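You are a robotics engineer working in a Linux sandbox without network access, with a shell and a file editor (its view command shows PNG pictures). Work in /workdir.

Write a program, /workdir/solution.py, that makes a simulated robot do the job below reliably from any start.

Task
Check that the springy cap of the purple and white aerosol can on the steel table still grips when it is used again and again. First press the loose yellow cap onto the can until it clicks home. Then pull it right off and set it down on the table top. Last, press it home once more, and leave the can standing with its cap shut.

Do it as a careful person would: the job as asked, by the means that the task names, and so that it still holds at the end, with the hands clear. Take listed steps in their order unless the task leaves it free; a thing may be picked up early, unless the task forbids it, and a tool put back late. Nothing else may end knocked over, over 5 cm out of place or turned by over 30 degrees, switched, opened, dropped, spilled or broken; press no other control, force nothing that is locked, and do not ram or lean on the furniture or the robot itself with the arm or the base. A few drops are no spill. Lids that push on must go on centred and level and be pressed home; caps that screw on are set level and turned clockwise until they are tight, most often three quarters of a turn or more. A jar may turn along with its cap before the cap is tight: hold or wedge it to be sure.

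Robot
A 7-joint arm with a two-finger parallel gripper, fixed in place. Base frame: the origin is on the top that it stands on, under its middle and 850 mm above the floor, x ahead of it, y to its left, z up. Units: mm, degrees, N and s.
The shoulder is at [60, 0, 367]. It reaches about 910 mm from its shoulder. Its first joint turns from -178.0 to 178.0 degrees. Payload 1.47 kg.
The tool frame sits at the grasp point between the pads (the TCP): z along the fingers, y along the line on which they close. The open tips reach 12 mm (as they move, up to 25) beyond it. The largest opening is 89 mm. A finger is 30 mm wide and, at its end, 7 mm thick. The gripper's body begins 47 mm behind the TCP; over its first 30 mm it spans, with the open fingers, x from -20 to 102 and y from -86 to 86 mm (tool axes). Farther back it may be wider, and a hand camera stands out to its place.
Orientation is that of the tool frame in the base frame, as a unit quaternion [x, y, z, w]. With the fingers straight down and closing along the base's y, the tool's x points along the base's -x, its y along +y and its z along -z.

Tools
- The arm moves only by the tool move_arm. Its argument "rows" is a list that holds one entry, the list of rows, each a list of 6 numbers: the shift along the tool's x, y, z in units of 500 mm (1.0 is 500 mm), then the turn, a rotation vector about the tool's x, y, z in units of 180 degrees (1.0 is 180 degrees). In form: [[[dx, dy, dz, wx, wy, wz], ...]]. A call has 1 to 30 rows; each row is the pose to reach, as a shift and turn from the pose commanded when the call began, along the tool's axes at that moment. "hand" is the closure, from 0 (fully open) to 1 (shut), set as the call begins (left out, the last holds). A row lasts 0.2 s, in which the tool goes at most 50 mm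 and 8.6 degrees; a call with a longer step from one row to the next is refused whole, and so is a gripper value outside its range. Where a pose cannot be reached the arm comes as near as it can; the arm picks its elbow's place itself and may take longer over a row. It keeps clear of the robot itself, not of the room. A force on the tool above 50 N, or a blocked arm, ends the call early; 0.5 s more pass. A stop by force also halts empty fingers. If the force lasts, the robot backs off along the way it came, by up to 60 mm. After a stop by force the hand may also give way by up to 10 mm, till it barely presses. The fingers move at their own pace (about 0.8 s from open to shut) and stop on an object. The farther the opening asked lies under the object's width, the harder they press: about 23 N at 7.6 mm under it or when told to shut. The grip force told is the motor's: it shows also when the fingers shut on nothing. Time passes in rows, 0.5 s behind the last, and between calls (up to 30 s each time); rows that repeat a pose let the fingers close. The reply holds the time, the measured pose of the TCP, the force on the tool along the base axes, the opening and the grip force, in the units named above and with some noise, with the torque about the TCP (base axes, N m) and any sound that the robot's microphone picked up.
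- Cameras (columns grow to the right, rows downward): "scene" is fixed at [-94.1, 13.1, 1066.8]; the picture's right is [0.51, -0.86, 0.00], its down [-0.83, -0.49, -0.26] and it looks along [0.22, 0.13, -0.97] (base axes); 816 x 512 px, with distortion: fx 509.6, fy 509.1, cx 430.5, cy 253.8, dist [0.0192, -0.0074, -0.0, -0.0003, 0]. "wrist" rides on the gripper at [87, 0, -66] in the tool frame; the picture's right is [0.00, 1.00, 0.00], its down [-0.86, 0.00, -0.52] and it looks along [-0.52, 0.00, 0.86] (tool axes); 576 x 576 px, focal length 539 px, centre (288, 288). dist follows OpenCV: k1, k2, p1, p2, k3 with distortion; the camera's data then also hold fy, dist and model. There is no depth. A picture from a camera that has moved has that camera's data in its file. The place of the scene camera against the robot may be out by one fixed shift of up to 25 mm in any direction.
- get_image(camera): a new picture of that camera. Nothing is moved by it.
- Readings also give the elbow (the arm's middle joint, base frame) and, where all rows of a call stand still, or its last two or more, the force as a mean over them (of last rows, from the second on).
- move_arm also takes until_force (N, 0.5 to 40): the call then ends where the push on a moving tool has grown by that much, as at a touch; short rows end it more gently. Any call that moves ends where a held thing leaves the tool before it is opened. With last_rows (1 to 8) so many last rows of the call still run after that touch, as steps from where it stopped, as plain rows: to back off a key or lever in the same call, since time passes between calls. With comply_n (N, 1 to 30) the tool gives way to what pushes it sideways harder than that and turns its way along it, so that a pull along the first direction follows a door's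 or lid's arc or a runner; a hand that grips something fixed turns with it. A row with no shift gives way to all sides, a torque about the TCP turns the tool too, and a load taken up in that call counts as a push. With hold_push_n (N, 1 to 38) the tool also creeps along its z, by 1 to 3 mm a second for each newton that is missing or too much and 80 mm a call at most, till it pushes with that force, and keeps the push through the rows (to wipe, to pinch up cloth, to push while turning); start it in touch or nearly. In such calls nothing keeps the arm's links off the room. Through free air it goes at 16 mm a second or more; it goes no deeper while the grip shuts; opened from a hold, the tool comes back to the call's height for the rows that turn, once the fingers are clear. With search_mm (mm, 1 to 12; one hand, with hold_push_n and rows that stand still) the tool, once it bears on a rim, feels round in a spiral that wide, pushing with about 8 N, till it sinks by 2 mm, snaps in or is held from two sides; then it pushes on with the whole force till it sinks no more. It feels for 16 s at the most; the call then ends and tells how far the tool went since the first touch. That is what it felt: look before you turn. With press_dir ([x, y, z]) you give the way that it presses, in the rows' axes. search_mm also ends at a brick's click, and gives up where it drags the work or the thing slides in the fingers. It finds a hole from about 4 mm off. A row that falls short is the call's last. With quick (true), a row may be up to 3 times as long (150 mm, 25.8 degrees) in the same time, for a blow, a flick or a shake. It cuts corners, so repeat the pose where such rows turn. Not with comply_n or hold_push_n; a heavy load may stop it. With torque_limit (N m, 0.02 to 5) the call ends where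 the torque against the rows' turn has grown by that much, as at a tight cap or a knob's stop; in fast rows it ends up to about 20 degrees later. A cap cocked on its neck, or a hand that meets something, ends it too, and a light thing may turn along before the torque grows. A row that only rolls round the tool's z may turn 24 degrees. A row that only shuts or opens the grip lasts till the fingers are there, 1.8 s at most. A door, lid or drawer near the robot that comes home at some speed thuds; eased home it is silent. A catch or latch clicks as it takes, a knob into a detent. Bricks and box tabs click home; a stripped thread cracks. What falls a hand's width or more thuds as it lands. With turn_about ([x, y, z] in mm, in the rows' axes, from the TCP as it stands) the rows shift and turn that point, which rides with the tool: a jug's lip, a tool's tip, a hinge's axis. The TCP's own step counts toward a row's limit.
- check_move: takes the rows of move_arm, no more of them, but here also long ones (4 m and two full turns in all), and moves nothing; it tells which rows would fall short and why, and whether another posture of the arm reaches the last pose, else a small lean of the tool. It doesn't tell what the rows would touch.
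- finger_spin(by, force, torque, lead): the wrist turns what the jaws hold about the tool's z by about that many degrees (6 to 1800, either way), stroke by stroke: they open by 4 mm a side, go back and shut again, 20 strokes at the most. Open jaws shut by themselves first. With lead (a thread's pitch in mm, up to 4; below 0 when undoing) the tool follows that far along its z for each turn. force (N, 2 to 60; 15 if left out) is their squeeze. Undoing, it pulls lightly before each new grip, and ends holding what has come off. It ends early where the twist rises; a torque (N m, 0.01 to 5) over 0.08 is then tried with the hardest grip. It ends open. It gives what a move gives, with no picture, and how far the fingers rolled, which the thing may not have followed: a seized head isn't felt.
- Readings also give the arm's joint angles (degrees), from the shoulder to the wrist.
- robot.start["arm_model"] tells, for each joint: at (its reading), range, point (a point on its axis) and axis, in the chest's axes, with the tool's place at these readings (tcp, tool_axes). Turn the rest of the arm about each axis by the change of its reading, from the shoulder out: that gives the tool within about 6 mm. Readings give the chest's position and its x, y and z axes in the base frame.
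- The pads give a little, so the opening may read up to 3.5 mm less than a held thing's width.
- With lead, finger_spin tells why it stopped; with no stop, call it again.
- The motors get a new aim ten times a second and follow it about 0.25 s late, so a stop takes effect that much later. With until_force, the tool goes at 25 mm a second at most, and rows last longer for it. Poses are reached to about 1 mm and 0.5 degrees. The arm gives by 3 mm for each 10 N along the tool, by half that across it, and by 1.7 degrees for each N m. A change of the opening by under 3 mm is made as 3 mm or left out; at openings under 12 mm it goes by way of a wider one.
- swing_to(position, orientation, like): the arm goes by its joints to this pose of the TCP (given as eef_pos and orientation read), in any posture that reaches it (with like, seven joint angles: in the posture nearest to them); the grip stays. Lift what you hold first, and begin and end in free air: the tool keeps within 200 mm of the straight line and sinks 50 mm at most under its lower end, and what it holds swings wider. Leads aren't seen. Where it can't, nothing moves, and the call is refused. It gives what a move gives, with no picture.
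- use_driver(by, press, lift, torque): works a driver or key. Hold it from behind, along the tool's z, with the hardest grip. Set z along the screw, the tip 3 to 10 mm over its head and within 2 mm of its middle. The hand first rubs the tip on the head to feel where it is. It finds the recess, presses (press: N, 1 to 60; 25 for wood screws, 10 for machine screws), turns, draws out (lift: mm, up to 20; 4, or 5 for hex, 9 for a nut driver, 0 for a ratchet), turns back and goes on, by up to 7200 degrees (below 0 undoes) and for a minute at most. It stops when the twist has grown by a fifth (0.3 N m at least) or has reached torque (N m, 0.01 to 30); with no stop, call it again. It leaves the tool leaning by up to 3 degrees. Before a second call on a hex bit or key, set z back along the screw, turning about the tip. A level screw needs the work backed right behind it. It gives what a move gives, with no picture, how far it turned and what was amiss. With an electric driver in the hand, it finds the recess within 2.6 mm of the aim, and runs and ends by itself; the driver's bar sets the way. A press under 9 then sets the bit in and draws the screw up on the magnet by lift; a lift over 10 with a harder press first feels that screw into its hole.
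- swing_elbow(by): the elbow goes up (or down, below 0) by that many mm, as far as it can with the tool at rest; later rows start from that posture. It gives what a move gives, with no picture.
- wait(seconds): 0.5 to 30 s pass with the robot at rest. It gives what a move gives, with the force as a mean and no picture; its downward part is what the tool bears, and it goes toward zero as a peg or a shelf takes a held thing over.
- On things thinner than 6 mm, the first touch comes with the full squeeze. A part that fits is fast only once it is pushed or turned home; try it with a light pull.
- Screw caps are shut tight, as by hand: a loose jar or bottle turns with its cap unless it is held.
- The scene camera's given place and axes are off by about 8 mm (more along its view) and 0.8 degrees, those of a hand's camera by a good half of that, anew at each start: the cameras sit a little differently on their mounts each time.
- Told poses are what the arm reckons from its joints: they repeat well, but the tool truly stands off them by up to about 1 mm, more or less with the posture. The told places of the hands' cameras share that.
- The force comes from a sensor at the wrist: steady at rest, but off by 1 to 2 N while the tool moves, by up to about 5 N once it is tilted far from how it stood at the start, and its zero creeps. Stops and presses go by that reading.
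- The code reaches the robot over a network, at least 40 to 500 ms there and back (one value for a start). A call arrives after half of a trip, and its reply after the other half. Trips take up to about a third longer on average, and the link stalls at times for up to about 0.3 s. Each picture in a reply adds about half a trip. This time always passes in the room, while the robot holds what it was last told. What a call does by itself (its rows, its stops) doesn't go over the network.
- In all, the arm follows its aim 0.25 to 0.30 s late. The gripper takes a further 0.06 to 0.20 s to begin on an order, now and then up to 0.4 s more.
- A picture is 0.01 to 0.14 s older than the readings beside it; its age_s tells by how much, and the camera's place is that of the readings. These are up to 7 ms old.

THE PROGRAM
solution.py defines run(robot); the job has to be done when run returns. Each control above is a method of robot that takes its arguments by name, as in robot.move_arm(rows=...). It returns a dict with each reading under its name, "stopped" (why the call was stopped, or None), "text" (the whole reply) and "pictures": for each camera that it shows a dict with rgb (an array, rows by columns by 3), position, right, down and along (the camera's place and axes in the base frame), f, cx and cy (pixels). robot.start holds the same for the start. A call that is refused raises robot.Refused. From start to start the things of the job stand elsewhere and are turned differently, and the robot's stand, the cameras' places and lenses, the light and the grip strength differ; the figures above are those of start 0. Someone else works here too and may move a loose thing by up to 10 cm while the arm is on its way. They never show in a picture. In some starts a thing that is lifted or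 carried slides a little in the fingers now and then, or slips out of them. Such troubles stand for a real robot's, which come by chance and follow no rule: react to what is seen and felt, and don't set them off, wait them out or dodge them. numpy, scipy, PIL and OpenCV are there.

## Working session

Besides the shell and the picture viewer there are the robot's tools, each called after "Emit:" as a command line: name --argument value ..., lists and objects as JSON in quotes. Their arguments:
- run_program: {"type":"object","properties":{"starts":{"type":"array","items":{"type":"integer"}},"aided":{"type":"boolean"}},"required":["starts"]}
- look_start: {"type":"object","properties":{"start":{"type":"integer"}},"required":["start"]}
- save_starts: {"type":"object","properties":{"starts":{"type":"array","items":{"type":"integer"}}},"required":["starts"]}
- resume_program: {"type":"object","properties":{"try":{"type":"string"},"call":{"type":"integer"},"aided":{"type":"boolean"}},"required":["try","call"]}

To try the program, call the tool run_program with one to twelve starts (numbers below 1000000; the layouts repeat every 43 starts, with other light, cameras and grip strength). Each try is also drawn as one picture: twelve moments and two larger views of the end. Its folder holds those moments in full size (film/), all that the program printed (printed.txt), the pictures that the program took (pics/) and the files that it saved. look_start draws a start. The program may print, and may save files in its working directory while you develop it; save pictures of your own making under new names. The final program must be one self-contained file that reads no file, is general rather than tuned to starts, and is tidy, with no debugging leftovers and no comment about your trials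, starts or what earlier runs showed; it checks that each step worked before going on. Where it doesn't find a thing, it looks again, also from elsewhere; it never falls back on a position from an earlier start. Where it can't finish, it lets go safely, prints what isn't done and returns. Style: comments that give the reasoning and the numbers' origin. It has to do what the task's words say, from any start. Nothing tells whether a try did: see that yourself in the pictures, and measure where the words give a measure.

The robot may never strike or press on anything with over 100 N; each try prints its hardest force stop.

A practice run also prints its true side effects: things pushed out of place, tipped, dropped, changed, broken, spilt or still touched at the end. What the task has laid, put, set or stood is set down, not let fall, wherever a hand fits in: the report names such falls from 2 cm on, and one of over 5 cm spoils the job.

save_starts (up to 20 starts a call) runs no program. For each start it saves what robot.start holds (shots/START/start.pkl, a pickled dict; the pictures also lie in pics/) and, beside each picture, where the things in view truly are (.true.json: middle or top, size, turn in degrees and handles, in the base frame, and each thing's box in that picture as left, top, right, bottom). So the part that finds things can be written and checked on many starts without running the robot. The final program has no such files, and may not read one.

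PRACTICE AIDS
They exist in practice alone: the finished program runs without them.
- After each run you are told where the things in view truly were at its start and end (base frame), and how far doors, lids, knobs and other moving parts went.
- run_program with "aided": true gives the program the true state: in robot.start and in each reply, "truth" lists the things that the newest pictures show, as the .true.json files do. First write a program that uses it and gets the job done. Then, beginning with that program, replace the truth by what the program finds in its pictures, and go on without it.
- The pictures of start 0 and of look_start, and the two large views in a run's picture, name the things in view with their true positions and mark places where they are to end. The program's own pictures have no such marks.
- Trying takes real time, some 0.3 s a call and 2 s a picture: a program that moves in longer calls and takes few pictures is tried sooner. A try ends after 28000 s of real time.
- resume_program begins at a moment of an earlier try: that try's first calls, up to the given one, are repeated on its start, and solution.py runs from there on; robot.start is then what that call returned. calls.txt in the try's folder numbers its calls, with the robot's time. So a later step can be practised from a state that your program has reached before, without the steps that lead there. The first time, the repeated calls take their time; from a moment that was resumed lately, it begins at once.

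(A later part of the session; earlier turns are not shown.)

View /workdir/dev/m.jpg

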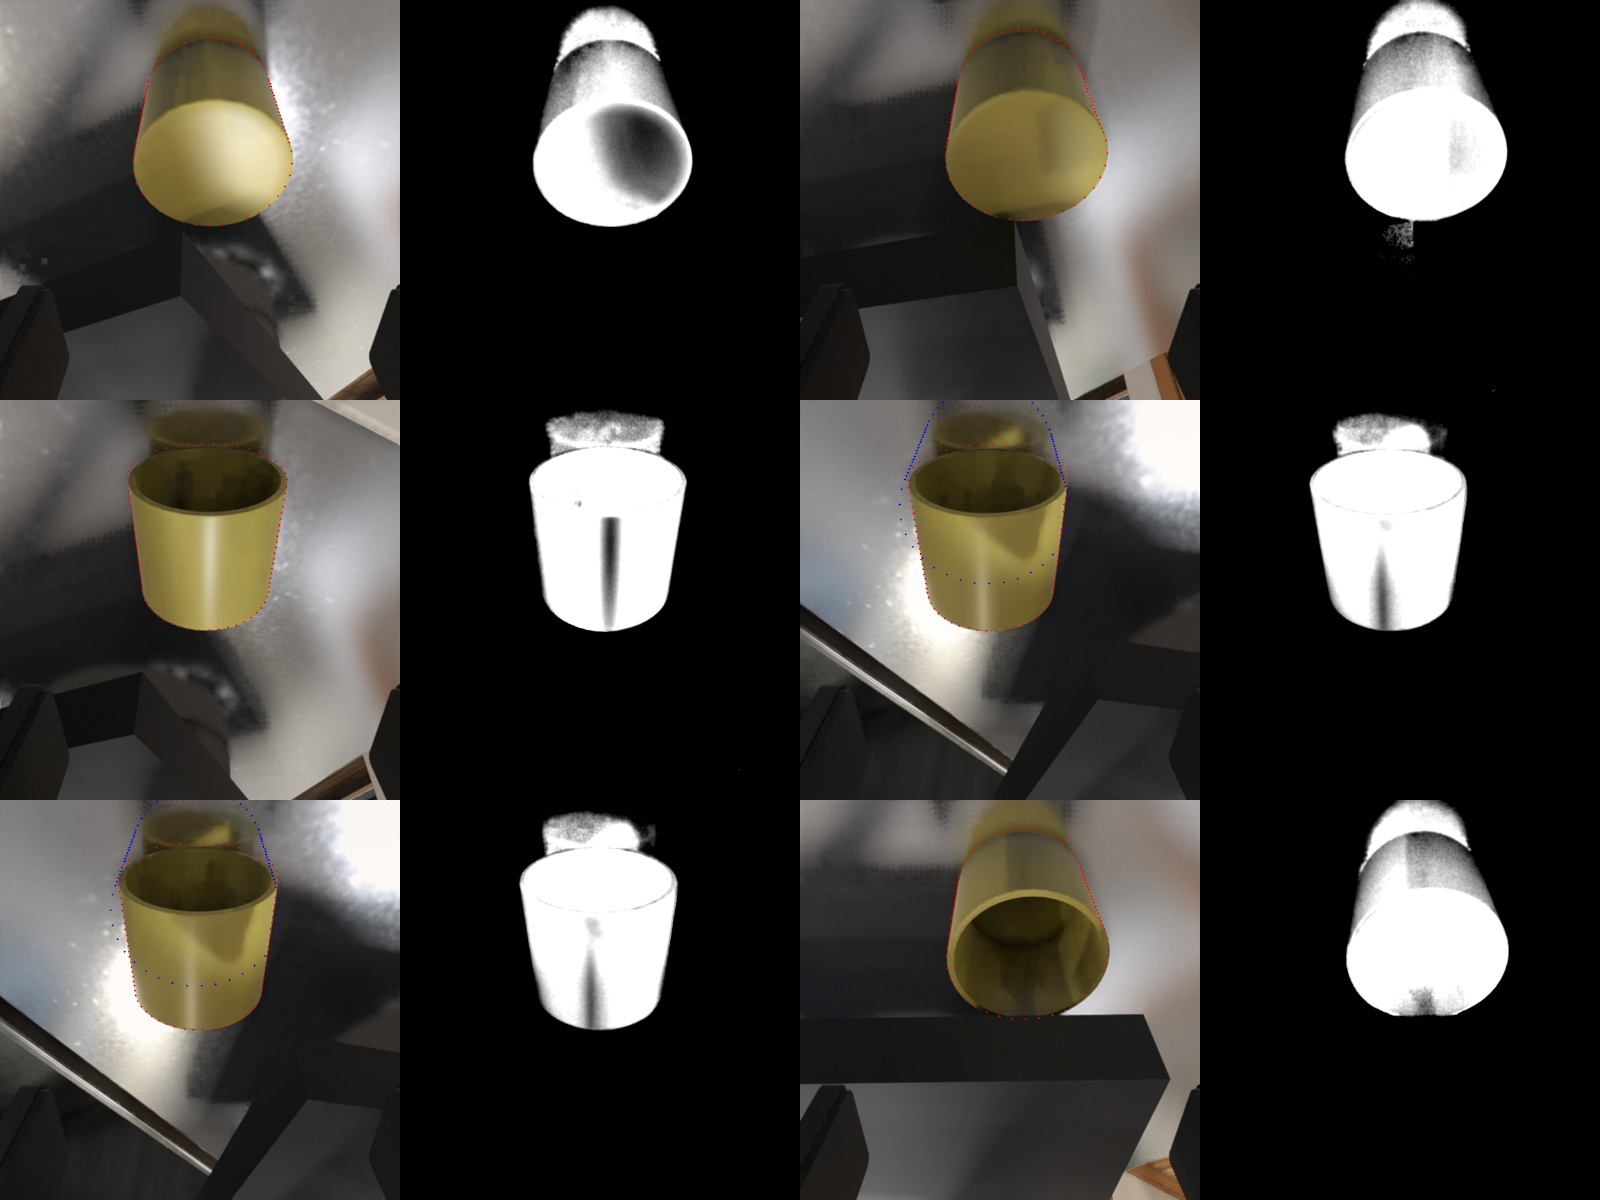

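```bash
cd /workdir; cat -n dev/main.py | sed -n 1,430p
```

```text
     1	"""Press the cap onto the aerosol can, pull it off, set it down and press it on again."""
     2	from collections import namedtuple
     3	
     4	import cv2
     5	import numpy as np
     6	from scipy.ndimage import map_coordinates
     7	from scipy.optimize import least_squares
     8	from scipy.spatial.transform import Rotation
     9	
    10	UP = np.array([0.0, 0.0, 1.0])
    11	ROUND = np.eye(3)
    12	SHARP = 10
    13	SUPPORT = {"band": 0.3, "can": 2.8, "held": 1.5}
    14	PASSES = ((8, False), (5, True), (3, True), (1.5, True), (1, True))
    15	
    16	RADIUS = 33.0
    17	CAP_HEIGHT = 60.0
    18	CAN_HEIGHT = 230.0
    19	SEAT = 200.0
    20	BAND = (10.0, 152.0)
    21	CAN_WEIGHT = 5.0
    22	
    23	FIRST_AXIS = np.array([60.0, 0.0])
    24	PLATE_LOW = np.array([-150.0, -129.0])
    25	PLATE_HIGH = np.array([137.0, 212.0])
    26	PLATE_TOP = 100.0
    27	
    28	LEAN = 12.0
    29	TIPPED = -55.0
    30	GRIP = 33.0
    31	TRAVEL = 320.0
    32	
    33	OPEN = 89.0
    34	LIGHT = 60.0
    35	FIRM = 55.0
    36	
    37	
    38	class Failure(Exception):
    39	    """A step could not be done."""
    40	
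    41	
    42	# ---------------------------------------------------------------- geometry
    43	
    44	def wrap(angle):
    45	    return (angle + 180) % 360 - 180
    46	
    47	
    48	def heading(angle):
    49	    return np.array([np.cos(np.radians(angle)), np.sin(np.radians(angle))])
    50	
    51	
    52	def polar(place):
    53	    x, y = place[:2] - FIRST_AXIS
    54	    return np.degrees(np.arctan2(y, x)), np.hypot(x, y)
    55	
    56	
    57	def distance(a, b):
    58	    return np.linalg.norm(a[..., :2] - b[..., :2], axis=-1)
    59	
    60	
    61	def at(place, height):
    62	    return np.array([place[0], place[1], height])
    63	
    64	
    65	def hand_axes(yaw, lean=LEAN):
    66	    return Rotation.from_euler("ZXY", [yaw, 180, -lean], degrees=True)
    67	
    68	
    69	def plate_gap(places):
    70	    places = places[..., :2]
    71	    beyond = np.maximum(PLATE_LOW - places, places - PLATE_HIGH)
    72	    return np.linalg.norm(np.maximum(beyond, 0), axis=-1) + np.minimum(beyond.max(-1), 0)
    73	
    74	
    75	def floor_under(places):
    76	    return PLATE_TOP * (plate_gap(places) < 0)
    77	
    78	
    79	def clear_of_plate(place):
    80	    away = place - np.clip(place, PLATE_LOW, PLATE_HIGH)
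    81	    return place + away * max(0, (RADIUS + 18) / np.linalg.norm(away) - 1)
    82	
    83	
    84	def line(corners, count):
    85	    corners = np.array(corners, float)
    86	    return np.concatenate([np.linspace(a, b, count) for a, b in zip(corners, corners[1:])])
    87	
    88	
    89	HAND = np.concatenate([
    90	    line([(-20, -86, -47), (20, -86, -47), (102, -45, -47), (102, 45, -47),
    91	          (20, 86, -47), (-20, 86, -47), (-20, -86, -47)], 12),
    92	    line([(-15, -55, 15), (15, -55, 15)], 3), line([(-15, 55, 15), (15, 55, 15)], 3),
    93	    line([(-40, -50, -300), (-40, -50, -110), (-40, 50, -110), (-40, 50, -300)], 8)])
    94	
    95	
    96	def bearing_cost(tcp, bearing, can=None, lean=LEAN):
    97	    axes = hand_axes(polar(tcp)[0] + bearing, lean)
    98	    hand = axes.apply(HAND) + tcp
    99	    gaps = [25.0, *plate_gap(hand[hand[:, 2] < (PLATE_TOP + 10) * (plate_gap(tcp) > 0)])]
   100	    if can is not None and distance(can, tcp) > RADIUS:
   101	        gaps += [*(distance(hand[hand[:, 2] < CAN_HEIGHT + 40], can) - RADIUS)]
   102	    wrist = polar(tcp + axes.apply([0, 0, -247]))[1] - 76
   103	    reach = distance(hand, FIRST_AXIS).max()
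   104	    return (8 * (25 - min(gaps)) + 3 * max(0, (170 if tcp[2] < 150 else 125) - wrist)
   105	            + max(0, reach - 320) + 0.15 * abs(bearing))
   106	
   107	
   108	def best_bearings(cost, choices=range(-180, 181, 5)):
   109	    costs = {bearing: cost(bearing) for bearing in choices}
   110	    ranked = []
   111	    for bearing in sorted(costs, key=costs.get):
   112	        if costs[bearing] < min(costs.values()) + 120 and all(abs(bearing - other) >= 20 for other in ranked):
   113	            ranked.append(bearing)
   114	    return ranked[:4]
   115	
   116	
   117	def pose_at(azimuth, radius, height, bearing):
   118	    return at(FIRST_AXIS + radius * heading(azimuth), height), hand_axes(azimuth + bearing)
   119	
   120	
   121	def ring_pose(azimuth, bearing):
   122	    return pose_at(azimuth, 215 - 35 * heading(bearing)[0], TRAVEL, bearing)
   123	
   124	
   125	def plan_rub(can, rests):
   126	    azimuth, radius = polar(can)
   127	    via = FIRST_AXIS + min(radius, 240) * heading(azimuth)
   128	    options = []
   129	    for normal in np.array([(1, 0), (0, 1), (0, -1)], float):
   130	        for slide in np.arange(-200, 201, 8):
   131	            on_edge = np.clip(1000 * normal + slide * abs(normal[::-1]), PLATE_LOW + 12, PLATE_HIGH - 12)
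   132	            spot = on_edge + (12 + RADIUS) * normal
   133	            way = np.linspace(via, spot + 8 * normal, 30)
   134	            crowding = min(12 * k + max(0, 110 - distance(spot, rest)) for k, rest in enumerate(rests))
   135	            cost = (distance(via, spot) + 20 * max(0, RADIUS + 5 - plate_gap(way[3:]).min())
   136	                    + 20 * max(0, 150 - polar(spot)[1]) + 5 * crowding)
   137	            options.append((cost, via, spot, normal))
   138	    return min(options, key=lambda option: option[0])[1:]
   139	
   140	
   141	# ---------------------------------------------------------------- seeing
   142	
   143	class Shape:
   144	    def __init__(self, name, radius, low, high, solid):
   145	        self.name, self.radius, self.low, self.high = name, radius, low, high
   146	        self.solid = solid
   147	
   148	    def outline(self, eye, count, frame):
   149	        eye = eye @ np.linalg.inv(frame)
   150	        facing = np.arctan2(eye[..., 1], eye[..., 0])[..., None]
   151	        half = np.arccos(self.radius / np.maximum(np.hypot(eye[..., 0], eye[..., 1]), self.radius + 1))[..., None]
   152	        t = (np.arange(count) + 0.5) / count
   153	        bottom = 2 * t * (half - np.pi * (self.solid & (eye[..., 2:] < self.low))) - half
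   154	        top = 2 * t * (np.pi * (self.solid & (eye[..., 2:] > self.high)) - half) + half
   155	        turn = facing[..., None] + np.stack([bottom, half + 0 * t, top, 0 * t - half], -2)
   156	        z = self.low + (self.high - self.low) * np.stack([0 * t, t, 0 * t + 1, 1 - t])
   157	        return np.stack([self.radius * np.cos(turn), self.radius * np.sin(turn), z + 0 * turn], -1) @ frame
   158	
   159	
   160	CAP = Shape("cap", 32.7, 0.0, CAP_HEIGHT, True)
   161	CAN = Shape("can", RADIUS, *BAND, False)
   162	COLLAR = Shape("collar", RADIUS, BAND[1], 194.0, False)
   163	
   164	
   165	class Fit(namedtuple("Fit", "foot axis support")):
   166	    @property
   167	    def middle(self):
   168	        return self.foot + CAP_HEIGHT / 2 * self.axis
   169	
   170	    @property
   171	    def lying(self):
   172	        return abs(self.axis[2]) < 0.5
   173	
   174	    @property
   175	    def yaw(self):
   176	        return np.degrees(np.arctan2(self.axis[1], self.axis[0]))
   177	
   178	
   179	def grid_around(point, spread, step):
   180	    steps = [np.arange(-half, half + 1, step) for half in spread]
   181	    return point + np.stack(np.meshgrid(*steps), -1).reshape(-1, 3)
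   182	
   183	
   184	class Picture:
   185	    def __init__(self, data):
   186	        self.eye = np.array(data["position"], float)
   187	        self.axes = np.array([data["right"], data["down"], data["along"]], float)
   188	        self.focal = np.array([data["f"], data.get("fy", data["f"])], float)
   189	        self.centre = np.array([data["cx"], data["cy"]], float)
   190	        self.dist = data.get("dist", (0, 0, 0, 0, 0))
   191	        rgb = np.asarray(data["rgb"], np.float32)
   192	        self.size = np.array(rgb.shape[1::-1])
   193	        top = rgb.max(2)
   194	        grey = rgb[(top - rgb.min(2) < 0.25 * top) & (top > 50) & (top < 245)]
   195	        if len(grey) > 1000:
   196	            rgb = rgb / np.median(grey / grey.mean(1, keepdims=True), axis=0)
   197	        red, green, blue = self.colours = cv2.split(cv2.GaussianBlur(rgb, (0, 0), 0.8))
   198	        excess = 2 * green - red - blue
   199	        total = red + green + blue + 30
   200	        self.tint = {CAP: excess, CAN: -excess, COLLAR: red + green - 2 * blue}
   201	        self.mask = {CAP: np.clip(np.minimum(excess, red - blue) / total / 0.07 - 0.5, 0, 1),
   202	                     CAN: np.clip(np.minimum(-excess, 4 * (blue - green)) / total / 0.11 - 0.5, 0, 1)}
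   203	
   204	    def pixels(self, points):
   205	        seen = (points - self.eye) @ self.axes.T
   206	        xy = np.clip(seen[..., :2] / np.maximum(seen[..., 2:], 1), -1.5, 1.5)
   207	        r2 = (xy ** 2).sum(-1, keepdims=True)
   208	        k1, k2, _, _, k3 = self.dist
   209	        return xy * (1 + r2 * (k1 + r2 * (k2 + r2 * k3))) * self.focal + self.centre
   210	
   211	    def inside(self, pixels):
   212	        return ((pixels > 1) & (pixels < self.size - 2)).all(-1)
   213	
   214	    @staticmethod
   215	    def sample(image, pixels):
   216	        flat = map_coordinates(image, [pixels[..., 1].ravel(), pixels[..., 0].ravel()], order=1)
   217	        return flat.reshape(pixels.shape[:-1])
   218	
   219	    def contour(self, points):
   220	        pixels = self.pixels(points)
   221	        along = np.gradient(pixels, axis=-2)
   222	        normals = along[..., ::-1] * [-1, 1] / (np.linalg.norm(along, axis=-1, keepdims=True) + 1e-9)
   223	        scale = self.focal[0] / np.linalg.norm(points - self.eye, axis=-1, keepdims=True)
   224	        return pixels, normals, scale
   225	
   226	    def best_match(self, shape, feet, frame=ROUND):
   227	        pixels, normals, scale = self.contour(shape.outline(self.eye - feet, 10, frame) + feet[:, None, None])
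   228	        inner, middle, outer = (pixels + normals * scale * mm for mm in (-4, -1.5, 4))
   229	        mask = self.mask[shape]
   230	        gain = np.maximum(self.sample(mask, inner), self.sample(mask, middle)) - self.sample(mask, outer)
   231	        weight = (self.inside(inner) & self.inside(outer)) * np.array([[0.5], [1], [1.5], [1]])
   232	        scores = (gain * weight).sum((1, 2)) / np.maximum(weight.sum((1, 2)), 24)
   233	        return feet[scores.argmax()], scores.max()
   234	
   235	    def search(self, shape):
   236	        feet = grid_around(at(FIRST_AXIS, 0), (520, 520, 0), 4.0)
   237	        feet[:, 2] = floor_under(feet)
   238	        feet = feet[(distance(feet, FIRST_AXIS) < 520) & ((feet[:, 2] == 0) | (shape is CAP))]
   239	        near = cv2.dilate(np.uint8(self.mask[shape] > 0.5), np.ones((15, 15)))
   240	        feet = feet[self.sample(near, self.pixels(feet[:, None] + np.outer([shape.low, shape.high], UP))).any(1)]
   241	        return self.best_match(shape, feet) if len(feet) else (None, 0.0)
   242	
   243	    def edges(self, shape, points, reach, sharp):
   244	        pixels, normals, scale = self.contour(points)
   245	        offsets = np.maximum(reach * scale, 3) * np.linspace(-1, 1, 41)
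   246	        probes = pixels[..., None, :] + normals[..., None, :] * offsets[..., None]
   247	        slope = lambda image: np.gradient(self.sample(image, probes), axis=-1) / np.gradient(offsets, axis=-1)
   248	        strength = -slope(self.tint[shape])
   249	        if sharp:
   250	            strength[1::2] = np.linalg.norm([slope(colour)[1::2] for colour in self.colours], axis=0)
   251	        peak = strength.max(-1, keepdims=True)
   252	        best = np.take_along_axis(offsets, strength.argmax(-1)[..., None], -1)
   253	        crest = np.maximum(strength - 0.6 * peak, 0) * (abs(offsets - best) < 2.5) + 1e-9
   254	        found = pixels + normals * (crest * offsets).sum(-1, keepdims=True) / crest.sum(-1, keepdims=True)
   255	        inner, outer = (self.sample(self.tint[shape], found + normals * px) for px in (-3, 3))
   256	        good = (inner > 20) & (outer < 0.55 * inner)
   257	        if sharp:
   258	            good[1::2] = peak[1::2, :, 0] > SHARP
   259	        return found, normals, good & self.inside(probes).all(-1)
   260	
   261	    def fit(self, shape, foot, height_doubt, tilt_doubt, frame=ROUND):
   262	        pose = np.array([*foot, 0.0, 0.0, 0.0])
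   263	        prior, doubt = pose.copy(), np.array([30, 30, height_doubt, tilt_doubt, tilt_doubt, 20])
   264	        for reach, sharp in PASSES:
   265	            turn = Rotation.from_rotvec(pose[3:], degrees=True)
   266	            runs = []
   267	            for part in (CAN, COLLAR) if shape is CAN else (shape,):
   268	                own = part.outline(turn.inv().apply(self.eye - pose[:3]), 30, frame)
   269	                runs.append((own, *self.edges(part, own @ turn.as_matrix().T + pose[:3], reach, sharp)))
   270	            own, found, normals, good = map(np.concatenate, zip(*runs))
   271	            if good.sum() < 20:
   272	                return None
   273	
   274	            def misses(trial):
   275	                points = Rotation.from_rotvec(trial[3:], degrees=True).apply(own[good]) + trial[:3]
   276	                return ((self.pixels(points) - found[good]) * normals[good]).sum(1)
   277	
   278	            def misfit(trial):
   279	                off = misses(trial) / (0.5 * reach)
   280	                return np.r_[np.sign(off) * np.sqrt(np.log1p(off ** 2)) * 0.25 * reach, (trial - prior) / doubt]
   281	
   282	            pose = least_squares(misfit, pose, max_nfev=30).x
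   283	        hits = good.copy()
   284	        hits[good] = abs(misses(pose)) < 1.2
   285	        return Fit(pose[:3], Rotation.from_rotvec(pose[3:], degrees=True).apply(frame[2]), hits.mean(1))
   286	
   287	    def standing_can(self, guess=None):
   288	        foot, score = self.search(CAN)
   289	        starts = [] if guess is None else [at(guess, 0)]
   290	        if score > 0.15:
   291	            away = at(foot - self.eye, 0) / max(distance(foot, self.eye), 1)
   292	            starts += [foot + shift * away for shift in (0, 16, -16)]
   293	        fits = [fit for fit in (self.fit(CAN, start, 4, 0.5) for start in starts) if fit and abs(fit.foot[2]) < 22]
   294	        best = max(fits, key=lambda fit: fit.support.sum(), default=None)
   295	        return best if best and best.support[2] > SUPPORT["band"] and best.support.sum() > SUPPORT["can"] else None
   296	
   297	    def cap_near(self, rim, spread, frame=ROUND):
   298	        foot, score = self.best_match(CAP, grid_around(rim, spread, 3.0), frame)
   299	        fit = self.fit(CAP, foot, 20, 4, frame) if score > 0.3 else None
   300	        return fit if fit and fit.support.sum() > SUPPORT["held"] else None
   301	
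   302	    def loose_cap(self):
   303	        foot, score = self.search(CAP)
   304	        if score < 0.2:
   305	            return None
   306	        matches = []
   307	        for yaw in range(0, 180, 15):
   308	            frame = Rotation.from_euler("yz", [90, yaw], degrees=True).as_matrix().T
   309	            feet = grid_around(foot + RADIUS * UP - CAP_HEIGHT / 2 * frame[2], (40, 40, 0), 4.0)
   310	            matches.append((*self.best_match(CAP, feet, frame), frame))
   311	        starts = [(foot, score, ROUND), *sorted(matches, key=lambda match: -match[1])[:2]]
   312	        fits = [self.fit(CAP, start, 4, 0.5, frame) for start, _, frame in starts]
   313	        fits = [fit for fit in fits if fit and abs(fit.middle[2] - floor_under(fit.middle) - 31) < 22
   314	                and (fit.support.sum() > 2 if fit.lying else fit.support[2] > 0.5)]
   315	        return max(fits, key=lambda fit: fit.support.sum() + 0.5 * (not fit.lying), default=None)
   316	
   317	    def by_its_ends(self, cap, before):
   318	        toward = cap.axis * np.sign(cap.axis @ (self.eye - cap.middle))
   319	        across = np.linalg.svd(toward[None])[2][1:]
   320	        rays = heading(np.arange(0, 360, 15)).T @ across
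   321	        radii = np.array([20, 23, 26, 29.5, 30.5, 31.5, 32.5])[:, None, None]
   322	        pixels = self.pixels(cap.middle + CAP_HEIGHT / 2 * toward + radii * rays)
   323	        light = self.sample(self.colours[1], pixels)[:, self.inside(pixels).all(0)]
   324	        self.ratio = np.median(light[:3].mean(0) / light[3:].max(0)) if light.size else 1
   325	        axis = -toward if self.ratio < 0.75 else toward
   326	        sight = self.eye - cap.middle - CAP_HEIGHT / 2 * toward
   327	        if before and sight @ toward < 0.25 * np.linalg.norm(sight) and axis @ before.axis < 0:
   328	            axis = -axis
   329	        return Fit(cap.middle - CAP_HEIGHT / 2 * axis, axis, cap.support)
   330	
   331	
   332	# ---------------------------------------------------------------- moving
   333	
   334	class Arm:
   335	    def __init__(self, robot):
   336	        self.robot = robot
   337	        self.state = robot.start
   338	        self.model = robot.start["arm_model"]
   339	        self.chest = np.array(robot.start["chest position"], float)
   340	        self.shut = False
   341	        self.sounds = ""
   342	
   343	    @property
   344	    def position(self):
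   345	        return np.array(self.state["eef_pos"], float)
   346	
   347	    @property
   348	    def axes(self):
   349	        return Rotation.from_quat(self.state["orientation"])
   350	
   351	    @property
   352	    def yaw(self):
   353	        x, y, _ = self.axes.apply([0, 1, 0])
   354	        return np.degrees(np.arctan2(x, -y))
   355	
   356	    @property
   357	    def bearing(self):
   358	        bearing = wrap(self.yaw - polar(self.position)[0])
   359	        if abs(bearing) > 120 and bearing * self.state["joint angles"][6] > 0:
   360	            bearing -= 360 * np.sign(bearing)
   361	        return bearing
   362	
   363	    @property
   364	    def faces_right(self):
   365	        return self.state["joint angles"][0] < -44
   366	
   367	    @property
   368	    def force(self):
   369	        return np.array(self.state.get("mean force", self.state["force"]), float)
   370	
   371	    @property
   372	    def holding(self):
   373	        return self.shut and self.state["grip_width"] > 45 and self.state["grasp_force"] > 1
   374	
   375	    def listen(self, reply):
   376	        self.sounds += reply.get("text", "").partition("heard")[2].partition("\n")[0]
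   377	        return reply
   378	
   379	    def look(self, camera="wrist"):
   380	        return Picture(self.listen(self.robot.get_image(camera=camera))["pictures"][camera])
   381	
   382	    def grip(self, opening):
   383	        self.state = self.listen(self.robot.move_arm(rows=[[[0] * 6] * 4], hand=1 - opening / OPEN))
   384	        self.shut = opening < OPEN
   385	
   386	    def rows(self, poses):
   387	        back = self.axes.inv()
   388	        return [[np.r_[back.apply(place - self.position) / 500, (back * axes).as_rotvec() / np.pi].tolist()
   389	                 for place, axes in poses]]
   390	
   391	    def miss(self, pose):
   392	        return np.linalg.norm(pose[0] - self.position) + 2 * np.degrees((pose[1].inv() * self.axes).magnitude())
   393	
   394	    def follow(self, poses, step=40.0, settle=0, **options):
   395	        path, (start, begin) = [], (self.position, self.axes)
   396	        for end, finish in poses:
   397	            turn = (begin.inv() * finish).as_rotvec(degrees=True)
   398	            count = int(max(np.linalg.norm(end - start) / step, np.linalg.norm(turn) / 7.5)) + 1
   399	            path += [(start + t * (end - start), begin * Rotation.from_rotvec(t * turn, degrees=True))
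   400	                     for t in np.arange(1, count + 1) / count]
   401	            start, begin = end, finish
   402	        swings = 0
   403	        while path:
   404	            part, path = path[:24], path[24:]
   405	            rows = self.rows(part + part[-1:] * (0 if path else settle))
   406	            self.state = self.listen(self.robot.move_arm(rows=rows, **options))
   407	            stopped = self.state["stopped"] or ""
   408	            if "robot's body" in stopped and swings < 4:
   409	                swings += 1
   410	                self.state = self.listen(self.robot.swing_elbow(by=-15))
   411	                path = part[np.argmin([self.miss(pose) for pose in part]):] + path
   412	            elif stopped or self.miss(part[-1]) > 12:
   413	                return False
   414	        return True
   415	
   416	    def move(self, position, axes=None, **options):
   417	        return self.follow([(position, self.axes if axes is None else axes)], **options)
   418	
   419	    def reaches(self, poses):
   420	        return "fall short" not in self.robot.check_move(rows=self.rows(poses))["text"]
   421	
   422	    def posture(self, pose, right, guess):
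   423	        model = self.model
   424	        joints = list(zip(model["at"], np.array(model["point"]), np.array(model["axis"])))
   425	
   426	        def misfit(angles):
   427	            tcp, axes = np.array(model["tcp"]), Rotation.from_matrix(np.transpose(model["tool_axes"]))
   428	            for angle, (rest, point, axis) in zip(angles[::-1], joints[::-1]):
   429	                turn = Rotation.from_rotvec(axis * (angle - rest), degrees=True)
   430	                tcp, axes = turn.apply(tcp - point) + point, turn * axes
```

```bash
cd /workdir; cat -n dev/main.py | sed -n 430,900p
```

```text
   430	                tcp, axes = turn.apply(tcp - point) + point, turn * axes
   431	            return np.r_[tcp + self.chest - pose[0], 3 * (axes.inv() * pose[1]).as_rotvec(degrees=True), 0.05 * angles[2]]
   432	
   433	        low, high = np.transpose(model["range"]) + [[20], [-20]]
   434	        low[0], high[0] = (low[0], -82) if right else (-8, high[0])
   435	        high[3] += 10
   436	        found = least_squares(misfit, np.clip(guess, low + 1, high - 1), bounds=(low, high), xtol=1e-4)
   437	        return found.x if np.linalg.norm(found.fun) < 15 else None
   438	
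   439	    def swing(self, azimuth, bearing, right, high=False):
   440	        pose = pose_at(azimuth, 125, 695, bearing) if high else ring_pose(azimuth, bearing)
   441	        like = self.posture(pose, right, [azimuth, -40, 0, 130, 0, 100, -bearing])
   442	        if like is None:
   443	            return False
   444	        try:
   445	            self.state = self.listen(self.robot.swing_to(
   446	                position=pose[0].tolist(), orientation=pose[1].as_quat().tolist(), like=like.tolist()))
   447	        except self.robot.Refused:
   448	            return False
   449	        return not self.state["stopped"] and self.miss(pose) < 12
   450	
   451	    def draw_in(self):
   452	        poses = [(at(self.position, max(self.position[2], TRAVEL)), self.axes)]
   453	        ring = ring_pose(polar(self.position)[0], self.bearing)
   454	        if polar(self.position)[1] > polar(ring[0])[1] + 25:
   455	            poses.append(ring)
   456	        if self.miss(poses[-1]) > 10:
   457	            self.follow(poses)
   458	
   459	    def swing_round(self, azimuth, bearing, right):
   460	        held = self.holding
   461	        self.draw_in()
   462	        legs = [(azimuth, bearing, right)]
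   463	        if right != self.faces_right:
   464	            legs[:0] = [(-90 if side else 0, 0, side, True) for side in (not right, right)]
   465	        return all(self.holding == held and self.swing(*leg) for leg in legs)
   466	
   467	    def side_for(self, places):
   468	        right = self.faces_right
   469	        for azimuth, _ in map(polar, places[::-1]):
   470	            right = azimuth < -90 or (right and azimuth < -28)
   471	        return right
   472	
   473	    def go_over(self, tcp, hover, bearings, lean=LEAN, later=()):
   474	        held, azimuth = self.holding, polar(tcp)[0]
   475	        right = self.side_for([tcp, *later])
   476	        tries = [(side, bearing) for side in (right, not right) for bearing in bearings]
   477	        if right == self.faces_right and distance(self.position, tcp) < 60 and abs(bearings[0] - self.bearing) < 25:
   478	            tries.insert(0, (None, bearings[0]))
   479	        for side, bearing in tries:
   480	            if side is not None and not self.swing_round(azimuth, bearing, side):
   481	                if self.holding != held:
   482	                    return False
   483	                continue
   484	            top = max(hover, self.position[2] if side is None else TRAVEL)
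   485	            way = [(at(self.position, top), self.axes), (at(tcp, top), hand_axes(azimuth + bearing))]
   486	            down = [(at(tcp, top + t * (tcp[2] - top)), hand_axes(azimuth + bearing, LEAN + t * (lean - LEAN)))
   487	                    for t in (1 / 3, 2 / 3, 1)]
   488	            if self.reaches(way + down) and self.follow(way + [(at(tcp, hover), way[1][1])]):
   489	                return True
   490	            if self.holding != held:
   491	                return False
   492	        return False
   493	
   494	
   495	# ---------------------------------------------------------------- the job
   496	
   497	class Job:
   498	    def __init__(self, robot):
   499	        self.arm = Arm(robot)
   500	        self.can = None
   501	        self.cap = None
   502	        self.rests = []
   503	        self.route = []
   504	        self.can_bearing = None
   505	        self.empty_force = 0.0
   506	
   507	    def debug(self, *a):
   508	        pass
   509	
   510	    # -- finding
   511	
   512	    def cap_on_can(self, picture, can):
   513	        seat = can.foot + SEAT * can.axis
   514	        cap = picture.cap_near(seat, (6, 6, 12))
   515	        self.debug("seated", cap)
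   516	        if cap:
   517	            self.debug("diff", cap.foot - seat)
   518	        return cap if cap and cap.support.sum() > 2.2 and np.linalg.norm(cap.foot - seat) < 20 else None
   519	
   520	    def note(self, guess=None):
   521	        picture = self.arm.look()
   522	        can, cap = picture.standing_can(guess), None
   523	        self.debug("can", can)
   524	        if can:
   525	            self.can = can.foot[:2]
   526	        if not self.arm.holding:
   527	            cap = can and self.cap_on_can(picture, can) or picture.loose_cap()
   528	            if cap:
   529	                cap = self.cap = picture.by_its_ends(cap, self.cap)
   530	            self.debug("cap %.2f" % getattr(picture, "ratio", 0), cap)
   531	        return {CAN: can, CAP: cap}
   532	
   533	    def find(self, shape):
   534	        arm, tried = self.arm, []
   535	        known = self.can if shape is CAN else self.cap and self.cap.middle
   536	        last = polar(arm.position if known is None else known)[0]
   537	        sweep = sorted(range(-120, 111, 23), key=lambda aim: abs(aim - last))
   538	        if known is not None:
   539	            sweep.insert(0, last)
   540	        while sweep and len(tried) < 16:
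   541	            hint, score = arm.look("scene").search(shape)
   542	            fresh = score > 0.1 and all(abs(polar(hint)[0] - aim) > 6 for aim in tried)
   543	            aim = polar(hint)[0] if fresh else sweep.pop(0)
   544	            tried.append(aim)
   545	            side = -1 if aim > 60 or (arm.faces_right and -90 < aim < -45) else 1
   546	            view = ring_pose(aim + side * (22 if arm.holding else 38), 90 * side)[0]
   547	            if arm.swing_round(polar(view)[0], 90 * side, arm.side_for([view])) and self.note()[shape]:
   548	                return
   549	        raise Failure(f"the {shape.name} cannot be found")
   550	
   551	    def go_over(self, tcp, hover, bearings, **options):
   552	        held = self.arm.holding
   553	        if not self.arm.go_over(tcp, hover, bearings, **options) and held == self.arm.holding:
   554	            raise Failure("the arm cannot get there")
   555	
   556	    def go_over_can(self, hover):
   557	        tcp = at(self.can, SEAT + GRIP)
   558	        bearings = best_bearings(lambda bearing: bearing_cost(tcp, bearing) + 0.05 * abs(bearing - self.arm.bearing))
   559	        self.go_over(tcp, hover, bearings if self.can_bearing is None else [self.can_bearing, *bearings])
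   560	
   561	    # -- the cap alone
   562	
   563	    def cap_bearings(self, cap):
   564	        tcp = cap.middle + (GRIP - CAP_HEIGHT / 2) * UP
   565	        cost = lambda bearing: bearing_cost(tcp, bearing, self.can) + 0.05 * abs(bearing - self.arm.bearing)
   566	        if not cap.lying:
   567	            return best_bearings(cost)
   568	        detour = {wrap(cap.yaw - polar(tcp)[0] + turn): extra for turn, extra in ((0, 0), (180, 80), (90, 140), (-90, 140))}
   569	        return best_bearings(lambda bearing: cost(bearing) + detour[bearing], detour)
   570	
   571	    def grasp_cap(self):
   572	        arm = self.arm
   573	        for _ in range(6):
   574	            if arm.shut:
   575	                arm.grip(OPEN)
   576	            aim = self.cap
   577	            floor = SEAT if aim.middle[2] > SEAT else floor_under(aim.middle)
   578	            hover = min(floor + 140, TRAVEL)
   579	            self.go_over(at(aim.middle, floor + GRIP), max(hover, 270), self.cap_bearings(aim), later=[self.can])
   580	            cap = arm.move(at(aim.middle, hover), until_force=10) and self.note()[CAP]
   581	            if not cap:
   582	                self.find(CAN)
   583	                self.find(CAP)
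   584	                continue
   585	            yaw = arm.yaw
   586	            if cap.lying:
   587	                quarters = round(wrap(yaw - cap.yaw) / 90)
   588	                yaw = cap.yaw + 90 * quarters
   589	            if (np.linalg.norm(cap.middle - aim.middle) > 25 or cap.lying != aim.lying or abs(wrap(yaw - arm.yaw)) > 20
   590	                    or cap.lying and abs(wrap(self.cap_bearings(cap)[0] - arm.bearing)) > 45 and cap.axis @ aim.axis < 0):
   591	                continue
   592	            by_ends = cap.lying and quarters % 2
   593	            tcp = at(cap.middle, floor + GRIP + 18 * by_ends)
   594	            arm.move(at(tcp, floor + 100), hand_axes(yaw))
   595	            if arm.move(tcp, hand_axes(yaw), until_force=8):
   596	                arm.grip(LIGHT - 6 * by_ends)
   597	                if arm.move(tcp + 45 * UP, step=20) and arm.holding:
   598	                    self.rests = self.rests or [clear_of_plate(tcp[:2])]
   599	                    return cap
   600	            arm.grip(OPEN)
   601	            self.find(CAP)
   602	        raise Failure("the cap could not be picked up")
   603	
   604	    def pick_cap(self):
   605	        for _ in range(6):
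   606	            cap = self.grasp_cap()
   607	            if cap.axis[2] > 0.5:
   608	                return
   609	            offset = wrap(self.arm.yaw - cap.yaw) if cap.lying else 0
   610	            self.set_down_cap(TIPPED if abs(offset) < 45 else LEAN, offset)
   611	        raise Failure("the cap could not be stood upright")
   612	
   613	    def held_cap(self, picture):
   614	        width, across = self.arm.state["grip_width"], self.arm.axes.apply([0, 1, 0])
   615	        frame = ROUND + (width / (2 * RADIUS) - 1) * np.outer(across, across) * (width < 63)
   616	        held = self.arm.holding and picture.cap_near(self.arm.position - (GRIP + 12) * UP, (15, 15, 30), frame)
   617	        self.debug("held", held)
   618	        return held if held and held.support[0] > 0.5 else None
   619	
   620	    def free_rest(self):
   621	        clear = [rest for rest in self.rests if distance(rest, self.can) > 100]
   622	        return clear[0] if clear else max(self.rests, key=lambda rest: distance(rest, self.can))
   623	
   624	    def set_down_cap(self, lean=LEAN, offset=0):
   625	        arm, tcp = self.arm, at(self.free_rest(), GRIP)
   626	        bearings = best_bearings(lambda bearing: bearing_cost(tcp, bearing, self.can, lean) + 0.1 * abs(bearing - arm.bearing)
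   627	                                 + bearing_cost(tcp, wrap(bearing - offset), self.can))
   628	        self.cap = Fit(at(tcp, 0), UP, None)
   629	        self.go_over(tcp, 270, bearings, lean=lean)
   630	        held = self.held_cap(arm.look()) if lean == LEAN and offset == 0 else None
   631	        tcp = at(tcp, 0) + arm.position - held.foot if held else tcp + 20 * UP
   632	        yaw = arm.yaw
   633	        if arm.holding and arm.move(tcp + 35 * UP, hand_axes(yaw, lean), step=25):
   634	            arm.move(at(tcp, 20), step=5, until_force=4)
   635	        placed = arm.holding
   636	        if placed and arm.position[2] > tcp[2] + 25:
   637	            raise Failure("the cap meets something above the table")
   638	        arm.grip(OPEN)
   639	        back = arm.position + 30 * UP + arm.axes.apply([0, 0, -15])
   640	        arm.follow([(back, arm.axes), (at(tcp, max(140, back[2])), hand_axes(yaw))], step=20)
   641	        if not self.note()[CAP]:
   642	            self.find(CAP)
   643	        return placed and self.cap.axis[2] > 0.5
   644	
   645	    # -- pressing
   646	
   647	    def line_up(self):
   648	        arm = self.arm
   649	        free = arm.force
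   650	        for _ in range(8):
   651	            picture = arm.look()
   652	            held, can = self.held_cap(picture), picture.standing_can(self.can)
   653	            self.debug("can", can)
   654	            if arm.holding and (not can or distance(can.foot, arm.position) > 50):
   655	                raise Lost
   656	            if not held or np.linalg.norm(arm.force - free) > 3:
   657	                return None
   658	            self.can = can.foot[:2]
   659	            seat = can.foot + SEAT * can.axis
   660	            gap, off = held.foot[2] - seat[2], distance(held.foot, seat)
   661	            lean = np.cross(held.axis, can.axis)
   662	            self.debug("diff", held.foot - seat)
   663	            if gap > 40 and np.linalg.norm(lean) > np.radians(4):
   664	                turn = Rotation.from_rotvec(lean)
   665	                wrist = seat + (turn * arm.axes).apply([0, 0, -150])
   666	                if polar(wrist)[1] > max(330, polar(seat)[1] - 20):
   667	                    return None
   668	                arm.move(at(seat, held.foot[2]) + turn.apply(arm.position - held.foot), turn * arm.axes, step=10)
   669	            elif gap < 25 and off < 1.2:
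   670	                return at(0.5 * (seat - held.foot), -gap)
   671	            else:
   672	                over = arm.position + at(seat - held.foot, 0) * (1 if gap > 25 or off > 2 else 0.7)
   673	                down = over + (18 - gap) * UP * (off < 20)
   674	                arm.follow([(over, arm.axes), (down, arm.axes)], step=15, settle=1)
   675	        return None
   676	
   677	    def press_cap(self):
   678	        arm = self.arm
   679	        for _ in range(8):
   680	            if not arm.holding:
   681	                self.pick_cap()
   682	            self.go_over_can(305)
   683	            try:
   684	                way = self.line_up()
   685	            except Lost:
   686	                self.find(CAN)
   687	                continue
   688	            if way is not None:
   689	                arm.sounds, over = "", arm.position + at(way, 0)
   690	                arm.follow([(over, arm.axes), (over + (way[2] - 12) * UP, arm.axes)], step=2, until_force=17,
   691	                           hand=1 - FIRM / OPEN)
   692	                if "snap" in arm.sounds:
   693	                    self.release()
   694	                    return
   695	                arm.move(at(arm.position, TRAVEL), step=20, hand=1 - LIGHT / OPEN)
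   696	            elif arm.holding:
   697	                self.set_down_cap()
   698	            if not arm.holding and arm.shut:
   699	                self.release()
   700	                if not self.note(self.can)[CAP]:
   701	                    self.find(CAP)
   702	        raise Failure("the cap did not click home")
   703	
   704	    def release(self):
   705	        arm = self.arm
   706	        arm.grip(OPEN)
   707	        arm.follow([(at(arm.position, max(arm.position[2], SEAT + 70)), arm.axes),
   708	                    (at(arm.position, SEAT + 95), hand_axes(arm.yaw))], step=20)
   709	
   710	    def shut_can(self):
   711	        picture = self.arm.look()
   712	        can = picture.standing_can(self.can)
   713	        self.debug("can", can)
   714	        if not can:
   715	            return None
   716	        self.can = can.foot[:2]
   717	        seat, cap = can.foot + SEAT * can.axis, self.cap_on_can(picture, can)
   718	        return seat if cap and distance(cap.foot, seat) < 5 and -7 < cap.foot[2] - seat[2] < 4 else None
   719	
   720	    # -- the can by its cap
   721	
   722	    def bears_can(self):
   723	        load = self.empty_force - self.arm.force[2]
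   724	        if abs(load - CAN_WEIGHT) < 1.2:
   725	            self.empty_force -= 0.5 * (load - CAN_WEIGHT)
   726	        return self.arm.holding and load > 0.6 * CAN_WEIGHT
   727	
   728	    def grip_can(self):
   729	        arm = self.arm
   730	        for _ in range(4):
   731	            seat = self.shut_can()
   732	            if seat is None or distance(seat, arm.position) > 30:
   733	                if seat is None:
   734	                    self.find(CAN)
   735	                self.go_over_can(SEAT + 95)
   736	                continue
   737	            axes = hand_axes(arm.yaw)
   738	            arm.move(at(seat, SEAT + 90), axes)
   739	            if arm.move(at(seat, SEAT + GRIP), axes, until_force=8, settle=3):
   740	                self.empty_force = arm.force[2]
   741	                arm.grip(FIRM)
   742	                if arm.holding:
   743	                    return
   744	            self.release()
   745	        raise Failure("the capped can could not be gripped")
   746	
   747	    def lift(self):
   748	        self.arm.move(self.arm.position + 10 * UP, step=2.2, settle=2)
   749	
   750	    def carry(self, route):
   751	        arm = self.arm
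   752	        height = arm.position[2]
   753	        nearest = np.argmin([distance(place, arm.position) + abs(bearing - arm.bearing) for place, bearing in route])
   754	        for place, bearing in route[nearest:]:
   755	            if not self.bears_can() or not arm.move(at(place, height), hand_axes(polar(place)[0] + bearing), step=13):
   756	                return False
   757	            self.can, self.can_bearing = arm.position[:2], bearing
   758	        return self.bears_can()
   759	
   760	    def stand_can(self, force):
   761	        self.arm.move(self.arm.position - 40 * UP, step=2, until_force=force)
   762	
   763	    def rub(self, normal):
   764	        arm, inward = self.arm, -at(normal, 0)
   765	        self.stand_can(4)
   766	        axes, start = hand_axes(arm.yaw), arm.position + 4 * UP
   767	        arm.move(start, axes, step=2.2, settle=3)
   768	        free, depth = arm.force, 3.0
   769	        for _ in range(14):
   770	            low = start + depth * inward
   771	            done = arm.follow([(low, axes), (low + 10 * UP, axes)], step=1.3, settle=2)
   772	            if not done or not self.bears_can():
   773	                return
   774	            push = (free - arm.force) @ inward
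   775	            if not arm.follow([(low - 4 * inward + 10 * UP, axes), (low - 4 * inward, axes)], step=6):
   776	                return
   777	            depth += 2 if push < 0.7 else 0.7 if push < 2 else -1.5
   778	
   779	    def cap_is_off(self):
   780	        arm = self.arm
   781	        if "pop" not in arm.sounds:
   782	            self.lift()
   783	        return arm.holding and not self.bears_can()
   784	
   785	    def pull_cap(self):
   786	        arm = self.arm
   787	        for _ in range(5):
   788	            self.grip_can()
   789	            if not self.route:
   790	                self.rests.append(clear_of_plate(arm.position[:2]))
   791	                via, spot, normal = plan_rub(arm.position[:2], self.rests)
   792	                self.route = self.plan_route(arm.position[:2], via, spot + 7 * normal)
   793	            arm.sounds = ""
   794	            self.lift()
   795	            if self.carry(self.route):
   796	                self.rub(normal)
   797	            if self.cap_is_off():
   798	                arm.move(at(arm.position, SEAT + 105), step=10, hand=1 - LIGHT / OPEN)
   799	                if not self.note(self.can)[CAN]:
   800	                    self.find(CAN)
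   801	                return
   802	            if arm.holding:
   803	                arm.move(arm.position + 4 * at(normal, 0))
   804	                self.stand_can(17)
   805	            self.release()
   806	        raise Failure("the cap did not come off")
   807	
   808	    def plan_route(self, home, via, end):
   809	        first = self.arm.bearing
   810	        last = best_bearings(lambda bearing: bearing_cost(at(end, SEAT + GRIP), bearing) + 0.05 * abs(bearing - first))[0]
   811	        lengths = np.cumsum([0, distance(home, via), distance(via, end)]) + [0, 0.01, 0.02]
   812	        count = int(max(lengths[-1] / 25, abs(last - first) / 8)) + 2
   813	        return [(np.array([np.interp(t * lengths[-1], lengths, part) for part in zip(home, via, end)]),
   814	                 first + (last - first) * t * t) for t in np.linspace(0, 1, count)]
   815	
   816	    def return_can(self):
   817	        arm = self.arm
   818	        for _ in range(6):
   819	            if distance(self.can, self.route[0][0]) < 15:
   820	                return
   821	            self.grip_can()
   822	            arm.sounds = ""
   823	            self.lift()
   824	            if not self.carry(self.route[::-1]) and self.cap_is_off():
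   825	                self.press_cap()
   826	                continue
   827	            if arm.holding:
   828	                self.stand_can(17)
   829	            self.release()
   830	        raise Failure("the can is not back in its place")
   831	
   832	    def let_go(self):
   833	        arm = self.arm
   834	        if arm.holding and arm.position[2] > SEAT + 80 and not self.bears_can():
   835	            self.set_down_cap()
   836	        if arm.holding:
   837	            arm.move(at(arm.position, 10), step=5, until_force=6)
   838	        arm.grip(OPEN)
   839	
   840	
   841	class Lost(Exception):
   842	    pass
   843	
   844	
   845	def run(robot):
   846	    job = Job(robot)
   847	    try:
   848	        job.find(CAN)
   849	        if job.cap is None:
   850	            job.find(CAP)
   851	        job.press_cap()
   852	        job.pull_cap()
   853	        for _ in range(3):
   854	            if not job.arm.holding:
   855	                job.arm.grip(OPEN)
   856	                job.find(CAP)
   857	                job.pick_cap()
   858	            if job.set_down_cap():
   859	                break
   860	        job.press_cap()
   861	        job.return_can()
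   862	        if job.shut_can() is None:
   863	            raise Failure("the cap does not look shut")
   864	        print("Done")
   865	    except (Failure, robot.Refused) as reason:
   866	        print("Not done:", reason)
   867	        try:
   868	            job.let_go()
   869	        except (Failure, robot.Refused) as reason:
   870	            print("Could not let go:", reason)
   871	    job.arm.draw_in()
```

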